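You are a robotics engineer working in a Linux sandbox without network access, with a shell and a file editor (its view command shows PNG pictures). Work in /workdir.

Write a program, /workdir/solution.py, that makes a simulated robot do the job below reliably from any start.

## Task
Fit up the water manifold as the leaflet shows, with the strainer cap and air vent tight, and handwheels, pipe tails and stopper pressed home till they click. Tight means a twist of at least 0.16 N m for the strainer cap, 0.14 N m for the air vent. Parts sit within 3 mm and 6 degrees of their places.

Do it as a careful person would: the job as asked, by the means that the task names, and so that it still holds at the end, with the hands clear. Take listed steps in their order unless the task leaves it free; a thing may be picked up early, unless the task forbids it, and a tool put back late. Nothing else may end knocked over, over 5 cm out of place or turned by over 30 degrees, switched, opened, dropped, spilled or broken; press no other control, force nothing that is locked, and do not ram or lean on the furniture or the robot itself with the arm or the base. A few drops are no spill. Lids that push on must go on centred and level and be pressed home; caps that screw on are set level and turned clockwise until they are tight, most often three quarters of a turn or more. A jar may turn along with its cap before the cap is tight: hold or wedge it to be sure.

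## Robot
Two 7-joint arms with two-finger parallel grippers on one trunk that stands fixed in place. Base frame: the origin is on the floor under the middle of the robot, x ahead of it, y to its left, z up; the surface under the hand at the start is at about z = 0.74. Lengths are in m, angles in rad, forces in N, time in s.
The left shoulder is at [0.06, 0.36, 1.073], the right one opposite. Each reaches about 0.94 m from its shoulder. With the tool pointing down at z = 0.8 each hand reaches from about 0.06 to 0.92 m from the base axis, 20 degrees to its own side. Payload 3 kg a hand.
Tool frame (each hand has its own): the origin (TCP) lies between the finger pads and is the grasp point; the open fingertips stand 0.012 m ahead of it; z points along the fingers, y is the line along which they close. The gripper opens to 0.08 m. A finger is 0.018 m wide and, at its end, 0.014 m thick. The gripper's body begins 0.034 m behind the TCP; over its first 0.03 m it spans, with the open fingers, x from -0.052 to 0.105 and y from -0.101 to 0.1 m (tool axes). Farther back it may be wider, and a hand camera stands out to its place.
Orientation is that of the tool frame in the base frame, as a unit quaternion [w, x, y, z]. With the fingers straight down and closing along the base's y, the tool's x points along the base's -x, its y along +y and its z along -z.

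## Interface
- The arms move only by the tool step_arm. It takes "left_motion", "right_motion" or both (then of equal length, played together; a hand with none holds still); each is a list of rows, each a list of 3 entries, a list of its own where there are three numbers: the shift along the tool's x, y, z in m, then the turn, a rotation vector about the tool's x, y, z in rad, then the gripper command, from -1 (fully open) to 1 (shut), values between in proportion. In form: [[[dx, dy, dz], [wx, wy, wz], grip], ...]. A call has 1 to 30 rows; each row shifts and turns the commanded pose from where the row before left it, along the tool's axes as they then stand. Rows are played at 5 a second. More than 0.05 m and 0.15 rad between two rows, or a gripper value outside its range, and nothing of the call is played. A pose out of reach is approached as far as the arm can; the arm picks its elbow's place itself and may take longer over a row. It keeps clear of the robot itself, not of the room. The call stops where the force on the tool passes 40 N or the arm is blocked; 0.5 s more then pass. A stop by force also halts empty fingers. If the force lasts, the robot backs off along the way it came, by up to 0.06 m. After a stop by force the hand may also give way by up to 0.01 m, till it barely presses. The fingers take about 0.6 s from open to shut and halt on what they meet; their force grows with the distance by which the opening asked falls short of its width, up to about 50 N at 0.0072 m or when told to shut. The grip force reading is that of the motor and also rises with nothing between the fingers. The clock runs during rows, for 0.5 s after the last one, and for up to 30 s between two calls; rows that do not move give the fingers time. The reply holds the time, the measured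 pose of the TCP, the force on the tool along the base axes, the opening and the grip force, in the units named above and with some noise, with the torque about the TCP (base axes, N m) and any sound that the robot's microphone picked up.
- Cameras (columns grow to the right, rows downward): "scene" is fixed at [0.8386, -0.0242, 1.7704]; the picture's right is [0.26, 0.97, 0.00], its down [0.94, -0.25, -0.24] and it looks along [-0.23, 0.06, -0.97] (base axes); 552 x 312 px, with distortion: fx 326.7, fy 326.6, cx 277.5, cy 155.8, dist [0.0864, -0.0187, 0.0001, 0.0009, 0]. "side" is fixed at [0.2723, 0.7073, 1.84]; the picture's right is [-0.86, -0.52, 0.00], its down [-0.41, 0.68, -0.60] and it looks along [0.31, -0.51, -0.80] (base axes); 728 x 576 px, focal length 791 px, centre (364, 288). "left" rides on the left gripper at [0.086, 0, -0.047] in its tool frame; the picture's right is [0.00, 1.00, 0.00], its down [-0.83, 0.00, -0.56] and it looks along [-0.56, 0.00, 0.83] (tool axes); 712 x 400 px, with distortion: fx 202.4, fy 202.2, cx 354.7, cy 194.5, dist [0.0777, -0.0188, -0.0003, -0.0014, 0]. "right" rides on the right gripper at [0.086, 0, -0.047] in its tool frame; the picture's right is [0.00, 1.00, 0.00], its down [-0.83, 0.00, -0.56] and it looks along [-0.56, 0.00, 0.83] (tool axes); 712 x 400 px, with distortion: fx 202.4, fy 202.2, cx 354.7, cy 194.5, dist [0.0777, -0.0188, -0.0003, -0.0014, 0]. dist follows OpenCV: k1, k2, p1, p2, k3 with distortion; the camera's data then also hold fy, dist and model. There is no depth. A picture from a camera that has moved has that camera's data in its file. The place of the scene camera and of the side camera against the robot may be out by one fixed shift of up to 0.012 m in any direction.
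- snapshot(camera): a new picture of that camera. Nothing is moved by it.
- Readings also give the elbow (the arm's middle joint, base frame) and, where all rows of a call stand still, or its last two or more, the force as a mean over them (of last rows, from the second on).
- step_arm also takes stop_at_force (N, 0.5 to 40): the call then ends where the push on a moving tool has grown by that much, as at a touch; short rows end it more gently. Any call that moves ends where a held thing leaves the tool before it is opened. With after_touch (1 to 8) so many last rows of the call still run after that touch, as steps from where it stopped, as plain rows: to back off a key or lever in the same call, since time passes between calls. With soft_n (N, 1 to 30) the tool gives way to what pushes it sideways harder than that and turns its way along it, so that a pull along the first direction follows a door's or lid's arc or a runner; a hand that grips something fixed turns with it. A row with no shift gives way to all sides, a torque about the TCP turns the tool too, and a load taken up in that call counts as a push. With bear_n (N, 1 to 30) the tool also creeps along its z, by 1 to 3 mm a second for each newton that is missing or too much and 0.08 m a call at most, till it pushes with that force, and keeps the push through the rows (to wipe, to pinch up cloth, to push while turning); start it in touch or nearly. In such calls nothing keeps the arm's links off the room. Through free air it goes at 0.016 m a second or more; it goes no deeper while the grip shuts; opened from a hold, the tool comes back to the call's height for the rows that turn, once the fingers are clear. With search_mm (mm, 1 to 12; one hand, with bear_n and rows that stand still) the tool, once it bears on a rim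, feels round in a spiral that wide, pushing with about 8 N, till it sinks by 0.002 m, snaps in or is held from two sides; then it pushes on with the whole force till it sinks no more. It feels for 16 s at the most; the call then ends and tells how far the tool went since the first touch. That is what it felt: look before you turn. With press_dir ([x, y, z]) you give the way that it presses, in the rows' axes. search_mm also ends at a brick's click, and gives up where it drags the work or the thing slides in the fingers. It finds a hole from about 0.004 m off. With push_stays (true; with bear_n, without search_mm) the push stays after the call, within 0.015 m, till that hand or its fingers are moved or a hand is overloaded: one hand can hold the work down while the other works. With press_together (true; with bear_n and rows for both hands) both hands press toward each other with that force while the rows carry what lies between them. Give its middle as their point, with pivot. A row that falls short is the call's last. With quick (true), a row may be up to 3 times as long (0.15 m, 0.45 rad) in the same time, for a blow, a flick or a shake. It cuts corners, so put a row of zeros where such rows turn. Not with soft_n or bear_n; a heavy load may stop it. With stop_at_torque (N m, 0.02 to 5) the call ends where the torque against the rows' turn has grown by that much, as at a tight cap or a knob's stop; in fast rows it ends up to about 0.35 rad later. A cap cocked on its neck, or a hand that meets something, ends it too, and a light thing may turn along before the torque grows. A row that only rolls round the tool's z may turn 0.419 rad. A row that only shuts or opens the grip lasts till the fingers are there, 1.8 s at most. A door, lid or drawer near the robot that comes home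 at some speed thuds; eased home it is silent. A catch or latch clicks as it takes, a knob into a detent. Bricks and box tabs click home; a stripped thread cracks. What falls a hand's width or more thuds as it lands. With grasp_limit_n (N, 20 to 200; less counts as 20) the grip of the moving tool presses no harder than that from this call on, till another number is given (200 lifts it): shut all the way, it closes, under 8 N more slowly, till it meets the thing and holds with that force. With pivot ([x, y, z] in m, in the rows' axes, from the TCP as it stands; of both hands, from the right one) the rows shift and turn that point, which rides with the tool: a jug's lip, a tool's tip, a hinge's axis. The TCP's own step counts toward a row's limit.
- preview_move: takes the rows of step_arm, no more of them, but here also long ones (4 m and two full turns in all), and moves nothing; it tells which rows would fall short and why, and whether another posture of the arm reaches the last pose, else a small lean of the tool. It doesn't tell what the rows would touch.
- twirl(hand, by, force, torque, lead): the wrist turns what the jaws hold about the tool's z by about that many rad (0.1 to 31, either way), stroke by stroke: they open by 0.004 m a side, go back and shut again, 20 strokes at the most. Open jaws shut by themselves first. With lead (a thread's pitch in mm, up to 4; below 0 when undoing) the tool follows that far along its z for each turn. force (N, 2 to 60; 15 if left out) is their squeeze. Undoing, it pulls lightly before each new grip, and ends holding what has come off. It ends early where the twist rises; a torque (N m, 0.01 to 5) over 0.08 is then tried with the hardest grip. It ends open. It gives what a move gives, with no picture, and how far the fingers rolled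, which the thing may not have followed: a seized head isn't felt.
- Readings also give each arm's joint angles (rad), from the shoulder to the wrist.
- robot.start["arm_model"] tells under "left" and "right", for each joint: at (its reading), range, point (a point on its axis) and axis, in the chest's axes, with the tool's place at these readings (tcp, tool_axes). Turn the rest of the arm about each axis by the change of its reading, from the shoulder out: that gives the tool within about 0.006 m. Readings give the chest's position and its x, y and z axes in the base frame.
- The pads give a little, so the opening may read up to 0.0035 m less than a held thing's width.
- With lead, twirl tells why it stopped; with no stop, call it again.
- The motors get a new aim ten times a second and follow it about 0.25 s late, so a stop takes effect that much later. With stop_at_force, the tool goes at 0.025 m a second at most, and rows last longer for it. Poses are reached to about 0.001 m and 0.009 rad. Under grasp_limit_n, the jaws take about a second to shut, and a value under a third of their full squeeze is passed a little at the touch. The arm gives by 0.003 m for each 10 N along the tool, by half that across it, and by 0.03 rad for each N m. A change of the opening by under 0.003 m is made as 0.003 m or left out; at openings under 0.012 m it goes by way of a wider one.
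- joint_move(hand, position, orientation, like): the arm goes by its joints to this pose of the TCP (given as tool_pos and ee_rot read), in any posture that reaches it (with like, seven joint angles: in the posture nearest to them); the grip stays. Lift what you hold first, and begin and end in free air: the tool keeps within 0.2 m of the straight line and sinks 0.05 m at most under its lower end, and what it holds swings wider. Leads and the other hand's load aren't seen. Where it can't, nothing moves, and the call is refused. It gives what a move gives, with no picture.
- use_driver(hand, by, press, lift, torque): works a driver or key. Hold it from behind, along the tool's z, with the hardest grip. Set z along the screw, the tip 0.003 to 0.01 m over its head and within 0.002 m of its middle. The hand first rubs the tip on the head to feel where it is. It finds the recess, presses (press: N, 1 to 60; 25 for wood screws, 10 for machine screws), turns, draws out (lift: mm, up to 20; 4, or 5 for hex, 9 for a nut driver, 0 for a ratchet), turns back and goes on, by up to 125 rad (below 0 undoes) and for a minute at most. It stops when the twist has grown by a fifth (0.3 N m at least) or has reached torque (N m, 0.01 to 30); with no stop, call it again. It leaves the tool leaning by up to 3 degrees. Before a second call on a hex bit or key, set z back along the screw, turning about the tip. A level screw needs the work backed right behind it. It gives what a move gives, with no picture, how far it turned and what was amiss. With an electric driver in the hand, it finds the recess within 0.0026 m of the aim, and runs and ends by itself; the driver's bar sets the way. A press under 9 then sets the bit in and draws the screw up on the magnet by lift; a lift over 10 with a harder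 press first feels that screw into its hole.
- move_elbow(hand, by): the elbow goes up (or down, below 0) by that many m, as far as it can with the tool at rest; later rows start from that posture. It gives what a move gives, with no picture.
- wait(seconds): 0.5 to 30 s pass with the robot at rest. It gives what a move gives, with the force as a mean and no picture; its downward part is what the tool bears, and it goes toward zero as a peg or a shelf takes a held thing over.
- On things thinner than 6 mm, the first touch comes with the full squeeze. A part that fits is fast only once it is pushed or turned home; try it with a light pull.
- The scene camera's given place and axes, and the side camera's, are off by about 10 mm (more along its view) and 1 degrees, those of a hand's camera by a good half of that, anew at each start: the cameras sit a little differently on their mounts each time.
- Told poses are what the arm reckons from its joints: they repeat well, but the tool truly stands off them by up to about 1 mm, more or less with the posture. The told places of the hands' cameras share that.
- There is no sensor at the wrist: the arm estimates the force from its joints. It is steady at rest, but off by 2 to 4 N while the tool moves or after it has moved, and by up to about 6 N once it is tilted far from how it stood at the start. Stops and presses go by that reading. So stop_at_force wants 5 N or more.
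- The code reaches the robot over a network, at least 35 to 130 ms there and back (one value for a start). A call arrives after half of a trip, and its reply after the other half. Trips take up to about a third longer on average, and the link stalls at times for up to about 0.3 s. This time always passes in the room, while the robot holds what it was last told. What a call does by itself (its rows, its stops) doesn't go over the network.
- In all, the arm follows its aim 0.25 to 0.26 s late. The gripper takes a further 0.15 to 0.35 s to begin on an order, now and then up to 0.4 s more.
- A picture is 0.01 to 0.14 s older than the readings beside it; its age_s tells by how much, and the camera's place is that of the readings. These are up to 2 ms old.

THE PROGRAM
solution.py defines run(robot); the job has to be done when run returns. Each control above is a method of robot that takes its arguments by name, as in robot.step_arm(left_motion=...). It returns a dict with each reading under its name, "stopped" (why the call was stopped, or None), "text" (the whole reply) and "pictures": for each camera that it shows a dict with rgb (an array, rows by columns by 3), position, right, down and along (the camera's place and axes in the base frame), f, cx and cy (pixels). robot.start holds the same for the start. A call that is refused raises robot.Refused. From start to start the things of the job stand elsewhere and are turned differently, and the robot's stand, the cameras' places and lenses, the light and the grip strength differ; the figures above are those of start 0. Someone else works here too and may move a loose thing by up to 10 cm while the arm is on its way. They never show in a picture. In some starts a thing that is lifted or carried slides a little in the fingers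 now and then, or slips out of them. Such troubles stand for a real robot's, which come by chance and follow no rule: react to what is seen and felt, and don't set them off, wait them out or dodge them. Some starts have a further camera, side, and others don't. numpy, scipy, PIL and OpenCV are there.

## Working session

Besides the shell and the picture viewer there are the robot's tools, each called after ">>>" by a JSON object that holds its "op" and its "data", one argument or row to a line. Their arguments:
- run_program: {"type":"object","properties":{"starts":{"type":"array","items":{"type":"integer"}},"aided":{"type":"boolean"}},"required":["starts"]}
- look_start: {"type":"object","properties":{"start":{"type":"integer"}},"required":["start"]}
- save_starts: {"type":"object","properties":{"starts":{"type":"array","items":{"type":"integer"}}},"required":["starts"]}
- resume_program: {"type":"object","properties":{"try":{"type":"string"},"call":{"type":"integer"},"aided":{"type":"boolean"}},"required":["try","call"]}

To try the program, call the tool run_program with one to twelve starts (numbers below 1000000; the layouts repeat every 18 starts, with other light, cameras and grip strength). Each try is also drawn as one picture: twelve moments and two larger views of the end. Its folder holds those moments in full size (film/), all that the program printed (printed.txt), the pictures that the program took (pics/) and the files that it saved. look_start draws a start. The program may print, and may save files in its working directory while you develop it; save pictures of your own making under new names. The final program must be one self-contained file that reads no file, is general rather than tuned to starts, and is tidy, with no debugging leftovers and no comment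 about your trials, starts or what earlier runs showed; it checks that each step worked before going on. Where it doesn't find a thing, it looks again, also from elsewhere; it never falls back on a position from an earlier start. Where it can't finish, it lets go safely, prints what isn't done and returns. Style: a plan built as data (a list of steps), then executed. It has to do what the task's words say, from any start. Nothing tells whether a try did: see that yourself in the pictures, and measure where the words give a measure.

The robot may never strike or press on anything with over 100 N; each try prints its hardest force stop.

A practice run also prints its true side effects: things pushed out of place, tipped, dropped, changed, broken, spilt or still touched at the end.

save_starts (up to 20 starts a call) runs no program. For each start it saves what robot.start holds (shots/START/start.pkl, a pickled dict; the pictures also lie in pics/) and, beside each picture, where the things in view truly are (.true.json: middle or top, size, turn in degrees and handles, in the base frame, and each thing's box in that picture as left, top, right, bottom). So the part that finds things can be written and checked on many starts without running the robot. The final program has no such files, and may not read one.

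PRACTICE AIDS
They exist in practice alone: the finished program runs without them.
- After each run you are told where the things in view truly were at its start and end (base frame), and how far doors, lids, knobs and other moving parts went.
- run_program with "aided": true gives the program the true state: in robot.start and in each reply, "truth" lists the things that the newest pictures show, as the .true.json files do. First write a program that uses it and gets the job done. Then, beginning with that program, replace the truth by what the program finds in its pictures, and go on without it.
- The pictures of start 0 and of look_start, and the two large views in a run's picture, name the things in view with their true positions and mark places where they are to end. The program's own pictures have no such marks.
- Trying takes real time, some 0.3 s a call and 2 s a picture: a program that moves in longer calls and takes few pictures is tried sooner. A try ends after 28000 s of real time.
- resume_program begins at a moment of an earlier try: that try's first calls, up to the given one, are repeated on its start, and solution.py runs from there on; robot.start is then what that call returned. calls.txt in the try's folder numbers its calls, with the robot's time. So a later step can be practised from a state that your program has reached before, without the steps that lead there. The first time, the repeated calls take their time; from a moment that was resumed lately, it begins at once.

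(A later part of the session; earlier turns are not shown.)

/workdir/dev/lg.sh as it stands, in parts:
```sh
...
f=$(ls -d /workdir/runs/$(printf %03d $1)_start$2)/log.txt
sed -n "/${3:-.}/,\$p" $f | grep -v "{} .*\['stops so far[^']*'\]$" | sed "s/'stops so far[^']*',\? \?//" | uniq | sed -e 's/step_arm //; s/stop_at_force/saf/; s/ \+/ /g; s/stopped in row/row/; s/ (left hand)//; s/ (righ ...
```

```bash
cd /workdir; cat runs/02[04]_start*/log.txt | grep "stop_at_force': 9" | grep -c .; grep "stop_at_force': 9" runs/02[04]_start*/log.txt | grep FORCE | cut -c1-190; echo; grep -h "stop_at_force': 5" runs/02[04]_start*/log.txt | sed "s/.*force': 5} //" | cut -c1-120 | awk '{print}' | sed -e 's/stopped in //; s/ hand//' | head -70; sed -n 123,162p runs/024_start89/log.txt | cut -c1-200 | grep -v "depth\|mm"
```

```text
217
runs/024_start86/log.txt:[81|253]     . step_arm left {'stop_at_force': 9} [714.9 357.4 777.7] F [-0.6, -1.6, 0.2] o 0.0438 ['stopped in row 2 (left hand) FORCE']
runs/024_start89/log.txt:[361|996]     . step_arm left {'stop_at_force': 9} [943.4 292.3 780.2] F [0.1, -0.8, 0.5] o 0.0479 ['stopped in row 2 (left hand) FORCE']

[528.6  95.4 788.5] F [-0.5, 0.2, -1.2] o 0.0269 ['row 13 (right) FORCE']
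[ 676.  -435.5  761.9] F [0.6, 0.0, 1.0] o 0.0136 ['row 12 (right) FORCE']
[565.4 108.9 777.3] F [-0.6, 0.1, 0.6] o 0.0206 ['row 12 (left) FORCE']
[564.7 109.3 778. ] F [-0.9, 0.7, 0.9] o 0.0206 ['row 12 (left) FORCE']
[779.4 433.  758.8] F [1.1, 0.3, -0.3] o 0.0557 ['row 13 (left) FORCE']
[541.2  61.1 787. ] F [0.4, 1.1, 1.3] o 0.0267 ['row 13 (right) FORCE']
[670.4  24.4 799. ] F [0.7, 0.2, 2.1] o 0.0197 ['row 12 (left) FORCE']
[648.3  24.9 763. ] F [-0.2, -0.5, 0.4] o 0.0373 ['row 13 (left) FORCE']
[529.6  47.7 787. ] F [1.3, -1.8, -0.7] o 0.027 ['row 13 (right) FORCE']
[755.8 144.5 778.7] F [-1.1, -0.4, 0.4] o 0.0205 ['row 13 (left) FORCE']
[503.7 120.5 768.4] F [0.7, -2.4, -0.4] o 0.0305 ['row 13 (right) FORCE']
[671.  168.4 782.8] F [0.7, -0.7, 1.3] o 0.0208 ['row 14 (left) FORCE']
[456.8 132.4 783. ] F [0.4, 0.8, -0.5] o 0.027 ['row 13 (right) FORCE']
[ 695.9 -194.6  755.9] F [-0.1, 1.5, 0.0] o 0.0203 ['row 13 (right) FORCE']
[625.3  73.2 777. ] F [-2.2, 0.5, 3.6] o 0.0205 ['row 12 (left) FORCE']
[710.7 391.6 754. ] F [-1.9, 1.8, 0.7] o 0.027 ['row 13 (left) FORCE']
[516.   82.3 787.3] F [0.6, 0.5, 1.0] o 0.0268 ['row 13 (right) FORCE']
[757.7 144.4 779.4] F [0.1, 1.0, 0.6] o 0.02 ['row 13 (left) FORCE']
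[612.   23.3 766.7] F [0.2, 0.6, 0.2] o 0.0304 ['row 14 (right) FORCE']
[637.5  -1.  776.9] F [0.3, 0.5, 0.0] o 0.0208 ['row 13 (left) FORCE']
[ 564.3 -167.9  762.1] F [-0.9, 2.6, 1.4] o 0.0378 ['row 12 (left) FORCE']
[ 576.4 -157.   783.2] F [1.2, -1.2, -0.4] o 0.0272 ['row 13 (right) FORCE']
[ 505.3 -180.4  776.9] F [0.7, 1.7, 0.9] o 0.0207 ['row 12 (left) FORCE']
[575.9 -49.6 762.2] F [-2.2, -1.7, 0.1] o 0.038 ['row 13 (left) FORCE']
[563.6  25.8 784.4] F [-0.5, 1.7, 0.7] o 0.0269 ['row 12 (right) FORCE']
[755.4 287.1 779. ] F [-1.9, -0.2, 1.2] o 0.0202 ['row 12 (left) FORCE']
[563.7  84.4 764.2] F [-0.1, 1.2, 1.1] o 0.0307 ['row 13 (right) FORCE']
[552.3  72.6 766.5] F [-1.0, -0.2, 1.1] o 0.0306 ['row 13 (right) FORCE']
[551.8 -49.  779.6] F [-2.9, -0.7, 0.4] o 0.0207 ['row 13 (left) FORCE']
[ 575.3 -144.8  762.9] F [-0.3, -0.7, -0.9] o 0.0375 ['row 13 (left) FORCE']
[601.  -59.3 762. ] F [-0.2, 1.1, 0.2] o 0.0378 ['row 13 (left) FORCE']
[565.1  36.  784.5] F [0.0, -0.6, -0.2] o 0.0272 ['row 12 (right) FORCE']
[552.7 -58.9 775.8] F [-0.7, 0.3, 0.4] o 0.0208 ['row 13 (left) FORCE']
[481.1 130.9 784.1] F [-0.6, -0.8, 0.2] o 0.0272 ['row 13 (right) FORCE']
[672.6   0.  768.6] F [0.8, 0.0, -0.4] o 0.0307 ['row 13 (right) FORCE']
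[ 766.4 -440.2  763.6] F [1.1, 0.7, -0.1] o 0.0204 ['row 13 (right) FORCE']
[661.1 -12.3 778. ] F [0.2, 1.1, 1.3] o 0.0209 ['row 13 (left) FORCE']
[781.1 431.9 759.5] F [-0.1, 1.9, 1.0] o 0.0554 ['row 13 (left) FORCE']
[540.2  71.7 784.1] F [-1.0, -1.1, -1.0] o 0.0269 ['row 13 (right) FORCE']
[564.7 -35.6 777.5] F [0.0, 1.2, -0.4] o 0.0207 ['row 12 (left) FORCE']
[515.4 119.  783.3] F [0.1, 0.7, 3.4] o 0.027 ['row 13 (right) FORCE']
[757.1 144.  780.5] F [-0.3, -0.3, 1.7] o 0.0203 ['row 13 (left) FORCE']
[515.2 156.1 767.2] F [-0.2, 1.0, 3.5] o 0.0306 ['row 13 (right) FORCE']
[660.9  11.2 775.4] F [-0.5, 0.4, 2.0] o 0.0208 ['row 12 (left) FORCE']
[576.9 -49.3 762.8] F [1.0, -0.9, -1.2] o 0.0377 ['row 12 (left) FORCE']
[575.2  35.7 781.5] F [0.1, 0.1, 0.4] o 0.027 ['row 13 (right) FORCE']
[756.3 287.7 777.7] F [1.0, -0.8, 0.8] o 0.0207 ['row 13 (left) FORCE']
[587.1  71.6 764.3] F [-2.0, 0.4, 1.3] o 0.0307 ['row 12 (right) FORCE']
[540.8 -73.7 776.8] F [1.6, 0.3, -1.0] o 0.0207 ['row 12 (left) FORCE']
[ 599.4 -143.1  762.3] F [-1.1, -1.0, 2.5] o 0.0378 ['row 12 (left) FORCE']
[731.5 155.8 756.4] F [0.6, -2.0, 1.5] o 0.0557 ['row 13 (left) FORCE']
[589.9 144.1 785.3] F [0.5, 0.9, 1.0] o 0.0269 ['row 12 (right) FORCE']
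[575.5 158.  765.7] F [-0.3, -0.3, 1.9] o 0.0305 ['row 12 (left) FORCE']
[599.9 -23.9 763.1] F [-1.9, 0.8, 0.7] o 0.0372 ['row 13 (left) FORCE']
[565.1  35.9 783.1] F [-1.5, 1.2, -1.1] o 0.0269 ['row 14 (right) FORCE']
[540.5 -47.1 775.6] F [-1.2, -0.8, 1.4] o 0.0207 ['row 13 (left) FORCE']
[352|954] fit ==================== blue handwheel
[358|987]  confirm -> w94 True [943.07 290.3  739.93] z[0. 0. 1.] 
[358|987]  take left blue handwheel [943.1 290.3 765.9] yaw 180 tilt 40.0 cost 7.7 w 32/48
[361|996]     . step_arm left {'stop_at_force': 9} [943.4 292.3 780.2] F [0.1, -0.8, 0.5] o 0.0479 ['stopped in row 2 (left hand) FORCE']
Setback: the fingers met something on the way down to the blue handwheel; trying again.
[363|998] survey 
[426|1144] survey -> manifold [672.32   4.18 740.  ] z[0. 0. 1.] stopper [772.0, -295.0, 759.0]; blue handwheel [943.0, 290.0, 754.0]; yellow handwheel None; blue pipe tail [713.0, -384.0, 798.0]; gre
[426|1144] fit ==================== yellow handwheel
[426|1144]  regrip 
[429|1160]    measure_manifold -> w119  0.73 [671.29   4.67] yaw 174.77 off [-0.82 -0.1  -0.35]
[433|1168]    measure_manifold -> w121  0.75 [670.48   5.03] yaw 174.74 off [-1.03  0.11 -0.17]
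[433|1168]   see_in_seat -> w121 NOT SEEN
Setback: the yellow handwheel is nowhere to be seen; trying again.
[433|1168] survey 
[497|1312] survey -> manifold [672.27   4.2  740.  ] z[0. 0. 1.] stopper [772.0, -296.0, 759.0]; blue handwheel [943.0, 290.0, 754.0]; yellow handwheel None; blue pipe tail [713.0, -385.0, 798.0]; gre
[497|1312] fit ==================== blue handwheel
[503|1346]  confirm -> w146 True [942.97 290.25 739.93] z[0. 0. 1.] 
[503|1346]  take left blue handwheel [943.  290.3 765.9] yaw 180 tilt 40.0 cost 7.5 w 32/48
[506|1356]     . step_arm left {'stop_at_force': 9} [943.  291.6 766.8] F [1.4, -1.9, 3.6] o 0.0479 []
[508|1359]  put_down left for right
[511|1373]   check_hold -> w147 ok hold [-16.39  -0.    20.16] z[ 0.64  0.   -0.77] 
[512|1376]     . step_arm left {'stop_at_force': 5} [575.5 158.  765.7] F [-0.3, -0.3, 1.9] o 0.0305 ['stopped in row 12 (left hand) FORCE']
[514|1379]  put_down -> [576.6 157.7 825.5] yaw 100 tilt 39.4
[519|1395]  confirm -> w148 True [574.54 157.88 739.8 ] z[ 0. -0.  1.] 
[519|1395]  take right blue handwheel [574.6 157.8 762.8] yaw -20 tilt 0.3 cost 0.7 w 32/48
[522|1404]     . step_arm right {'stop_at_force': 9} [575.1 158.4 763.1] F [1.0, 0.6, 0.8] o 0.0479 []
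[526|1411]  check_hold -> w149 ok hold [-0.22  0.   23.13] z[ 0. -0. -1.] 
[526|1411]  measure_manifold -> w149  0.72 [671.35   4.98] yaw 174.67 off [-0.94 -0.4  -0.11]
[527|1414]    . step_arm right {'stop_at_force': 6} [736.5 -35.4 842.5] F [-0.2, -0.1, 0.1] o 0.0308 []
[528|1415]    . step_arm right {'stop_at_force': 6} [736.2 -35.3 838. ] F [0.7, -0.3, 0.1] o 0.0308 []
[529|1417]    . step_arm right {'stop_at_force': 6} [736.3 -35.3 826.3] F [0.0, 0.3, 0.8] o 0.0308 ['stopped in row 6 (right hand) FORCE']
[530|1419]    . step_arm right {'stop_at_force': 25} [736.3 -34.9 826.3] F [-0.6, 0.0, 0.7] o 0.0308 ['stopped in row 8 (right hand) FORCE']
[531|1422]    . step_arm right {'stop_at_force': 38} [736.1 -35.  825.2] F [-3.2, -0.2, 2.5] o 0.0308 ['heard: snap', 'stopped in row 12 (right hand): the force on the tool passed its limit at 43 N (t
[535|1426]   measure_manifold -> w150  0.69 [671.73   5.17] yaw 174.64 off [-0.61 -0.18 -0.07]
[535|1426]  see_in_seat -> w150 rise -0.4 
[535|1426] fit ==================== yellow handwheel
```

View /workdir/runs/024_start89/film.png

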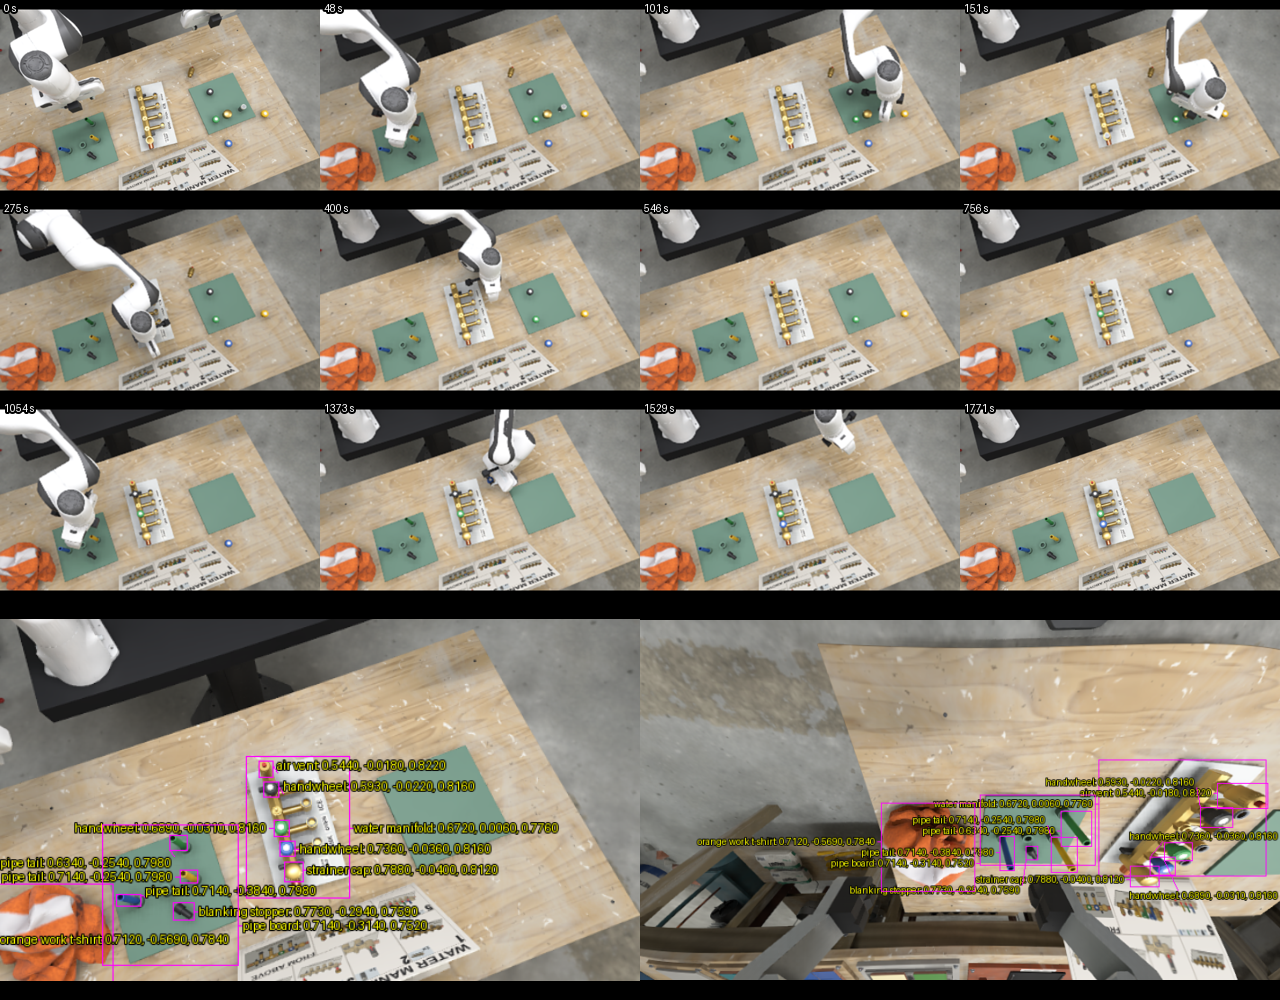

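```bash
cd /workdir; sed -n 34,44p runs/024_start86/log.txt | cut -c1-420; grep -n "^\[\?8[0-2]\b" runs/024_start86/calls.txt | cut -c1-300; sed -n 78,84p runs/024_start86/calls.txt | cut -c1-300;  awk '$1>=76 && $1<=83' runs/024_start86/joints.txt; awk '$1>=357 && $1<=362' runs/024_start89/joints.txt;  awk '$1>=502 && $1<=508' runs/024_start89/joints.txt
```

```text
Setback: the fingers met something on the way down to the air vent; trying again.
[83|255] survey 
[117|322] survey -> manifold [ 628.83 -144.49  740.  ] z[0. 0. 1.] air vent [763.0, 392.0, 754.0]; stopper [715.0, -388.0, 759.0]; blue handwheel [814.0, 36.0, 754.0]; green handwheel [660.0, 270.0, 762.0]; yellow handwheel [888.0, 124.0, 754.0]; black handwheel [765.0, 199.0, 762.0]; blue pipe tail [665.0, -515.0, 798.0]; green pipe tail [595.0, -379.0, 798.0]; yellow pipe tail [675.0, -385.0, 798.0]
[117|322] fit ==================== air vent
[125|357]  confirm -> w37 True [789.64 398.87 753.82] z[-0.96 -0.27 -0.02] 
[125|357]  take left air vent [773.2 394.4 754.2] yaw -165 tilt 1.3 cost 0.7 w 28/44
[128|365]     . step_arm left {'stop_at_force': 9} [774.4 393.9 753.7] F [-1.5, 0.1, 0.0] o 0.0438 []
[130|368]  hand_over left
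[130|368]   handing -> [530.  -11.4 892.3] yaw -90 tilt 44.9 take [ 0.   0.  42.5] yaw -0 tilt 0.0
[135|384]     . step_arm right {'stop_at_force': 10} [530.2 -30.9 911.4] F [1.1, -0.4, 2.9] o 0.0439 []
[140|394]  put_down right for right
80:80 251.6 s step_arm
81:81 253.0 s step_arm
82:82 254.2 s step_arm
78 245.7 s snapshot
79 250.4 s step_arm
80 251.6 s step_arm
81 253.0 s step_arm
82 254.2 s step_arm
83 255.4 s step_arm
84 256.7 s step_arm
77 left 0.091 0.599 -0.087 1.773 0.073 0.77 0.428 0.77 0.47 0
79 left -0.103 0.74 0.113 1.775 -0.133 0.632 -0.675 0.63 -0.75 0
80 left -0.103 0.74 0.113 1.775 -0.133 0.632 -0.675 0.63 -0.75 0
81 left -0.106 0.754 0.115 1.768 -0.131 0.627 -0.679 0.62 -0.77 0
82 left -0.106 0.754 0.117 1.768 -0.131 0.628 -0.681 0.62 -0.77 0
83 left -0.119 0.651 0.131 1.796 -0.117 0.702 -0.688 0.7 -0.77 0
357 left 0.033 1.276 0.061 0.915 -0.305 0.262 -2.848 0.26 -2.9 40
359 left 0.037 1.368 0.061 0.824 -0.307 0.26 -2.848 0.25 -2.89 40
360 left 0.037 1.368 0.061 0.824 -0.307 0.26 -2.848 0.25 -2.89 40
361 left 0.031 1.431 0.075 0.75 -0.304 0.267 -2.866 0.26 -2.92 40
362 left 0.037 1.431 0.065 0.75 -0.304 0.269 -2.85 0.26 -2.9 40
502 left 0.01 1.278 0.096 0.913 -0.389 0.265 -2.798 0.25 -2.88 40
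504 left 0.01 1.372 0.106 0.819 -0.384 0.267 -2.81 0.25 -2.9 40
505 left 0.01 1.372 0.106 0.819 -0.384 0.267 -2.81 0.25 -2.9 40
506 left 0.014 1.497 0.129 0.663 -0.37 0.302 -2.854 0.29 -2.93 40
507 left 0.016 1.501 0.124 0.658 -0.368 0.304 -2.845 0.29 -2.92 40
508 left 0.005 1.374 0.117 0.815 -0.389 0.276 -2.813 0.26 -2.91 40
```

```bash
cd /workdir; for f in $(grep -l "left the tool\|no longer between" runs/*/log.txt); do echo $f; grep -B3 -m1 "left the tool\|no longer between" $f | cut -c1-170 | grep "take\|left the\|longer"; p=$(grep -m1 -o "the [a-z ]* is no longer between" $f | sed 's/^the //; s/ is no.*//'); grep -A6 -m1 "no longer between" $f | grep -o "$p [^;]*" | tail -1 | cut -c1-80; done 2>/dev/null; ls runs | wc -l
```

```text
runs/012_start5/log.txt
[265|664]     . step_arm right {} [588.6  25.4 811.4] F [1.8, 0.7, -1.2] o 0.0 ['stopped in row 14 (right hand): the held thing left the tool; the commanded pose is now t
stopper [587.5  25.9 785.8] yaw -0 tilt 0.0 cost 1.0 w 22/38
runs/018_start47/log.txt
[103|329]  take left air vent [765.3 402.6 762.3] yaw -29 tilt 1.5 cost 1.9 w 28/44
[108|339]    . step_arm left {} [764.  402.8 793.1] F [1.2, -0.8, -0.4] o 0.0 ['stopped in row 3 (left hand): the held thing left the tool; the commanded pose is now the 
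air vent [754.5 407.3 754.2] yaw -28 tilt 1.0 cost 0.6 w 28/44
runs/019_start59/log.txt
[294|802]  take right yellow pipe tail [ 633.1 -415.8  827.9] yaw -0 tilt 0.0 cost 0.8 w 15/31
[300|815]    . step_arm right {} [ 613.8 -326.8  944.4] F [0.1, 0.5, -0.7] o 0.0 ['stopped in row 6 (right hand): the held thing left the tool; the commanded pose is now 
yellow pipe tail [ 586.9 -429.7  762. ] yaw -33 tilt 0.0 cost 2.5 w 15/31
runs/019_start63/log.txt
[181|543]  take left green handwheel [642.3 357.5 770.9] yaw 10 tilt 0.0 cost 1.2 w 32/48
[187|555]    . step_arm left {} [640.1 351.6 879.9] F [-0.5, -1.3, 0.4] o 0.0 ['stopped in row 4 (left hand): the held thing left the tool; the commanded pose is now the 
green handwheel [688.7 307.1 776.3] yaw -0 tilt 0.0 cost 0.4 w 21/37
runs/020_start61/log.txt
[364|992]  take right stopper [565.3 109.3 777. ] yaw -30 tilt 0.0 cost 1.2 w 22/38
[370|1009]    . step_arm right {} [565.  107.6 950.7] F [0.1, -0.4, -0.2] o 0.0 ['heard: thud', 'stopped in row 6 (right hand): the held thing left the tool; the commande
stopper [538.2 113.  755.4] yaw 167 tilt 8.6 cost 2.1 w 15/31
runs/020_start67/log.txt
[76|235]  take left air vent [805.4 314.1 754.2] yaw -89 tilt 1.2 cost 0.6 w 28/44
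[81|246]    . step_arm left {} [805.7 314.4 783.8] F [0.4, -0.4, -0.2] o 0.0 ['stopped in row 3 (left hand): the held thing left the tool; the commanded pose is now the m
air vent [802.9 328.1 754.2] yaw -89 tilt 0.9 cost 0.5 w 28/44
runs/020_start70/log.txt
[239|698]  take left black handwheel [649.  307.  770.9] yaw -0 tilt 0.0 cost 1.2 w 32/48
[245|712]    . step_arm left {} [680.2 176.3 910.1] F [-2.8, 0.4, -1.7] o 0.0 ['heard: thud', 'stopped in row 10 (left hand): the held thing left the tool; the commanded 
black handwheel [785.  204.6 776.4] yaw 20 tilt 0.0 cost 0.3 w 21/37
runs/020_start73/log.txt
[56|127]  take left strainer cap [741.  166.5 767.7] yaw -0 tilt 0.0 cost 1.0 w 38/54
[61|136]    . step_arm left {} [742.1 166.6 797.1] F [-0.6, -0.3, 1.8] o 0.0277 ['stopped in row 3 (left hand): the held thing left the tool; the commanded pose is now th
strainer cap [740.4 159.2 767.7] yaw -0 tilt 0.0 cost 1.0 w 38/54
runs/024_start89/log.txt
[192|590]  take left yellow handwheel [878.8 505.3 762.9] yaw 20 tilt 20.0 cost 2.9 w 32/48
[198|602]    . step_arm left {} [842.8 426.  880.1] F [-0.1, -1.4, 0.5] o 0.0 ['heard: thud', 'stopped in row 8 (left hand): the held thing left the tool; the commanded p
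yellow handwheel None
72
```

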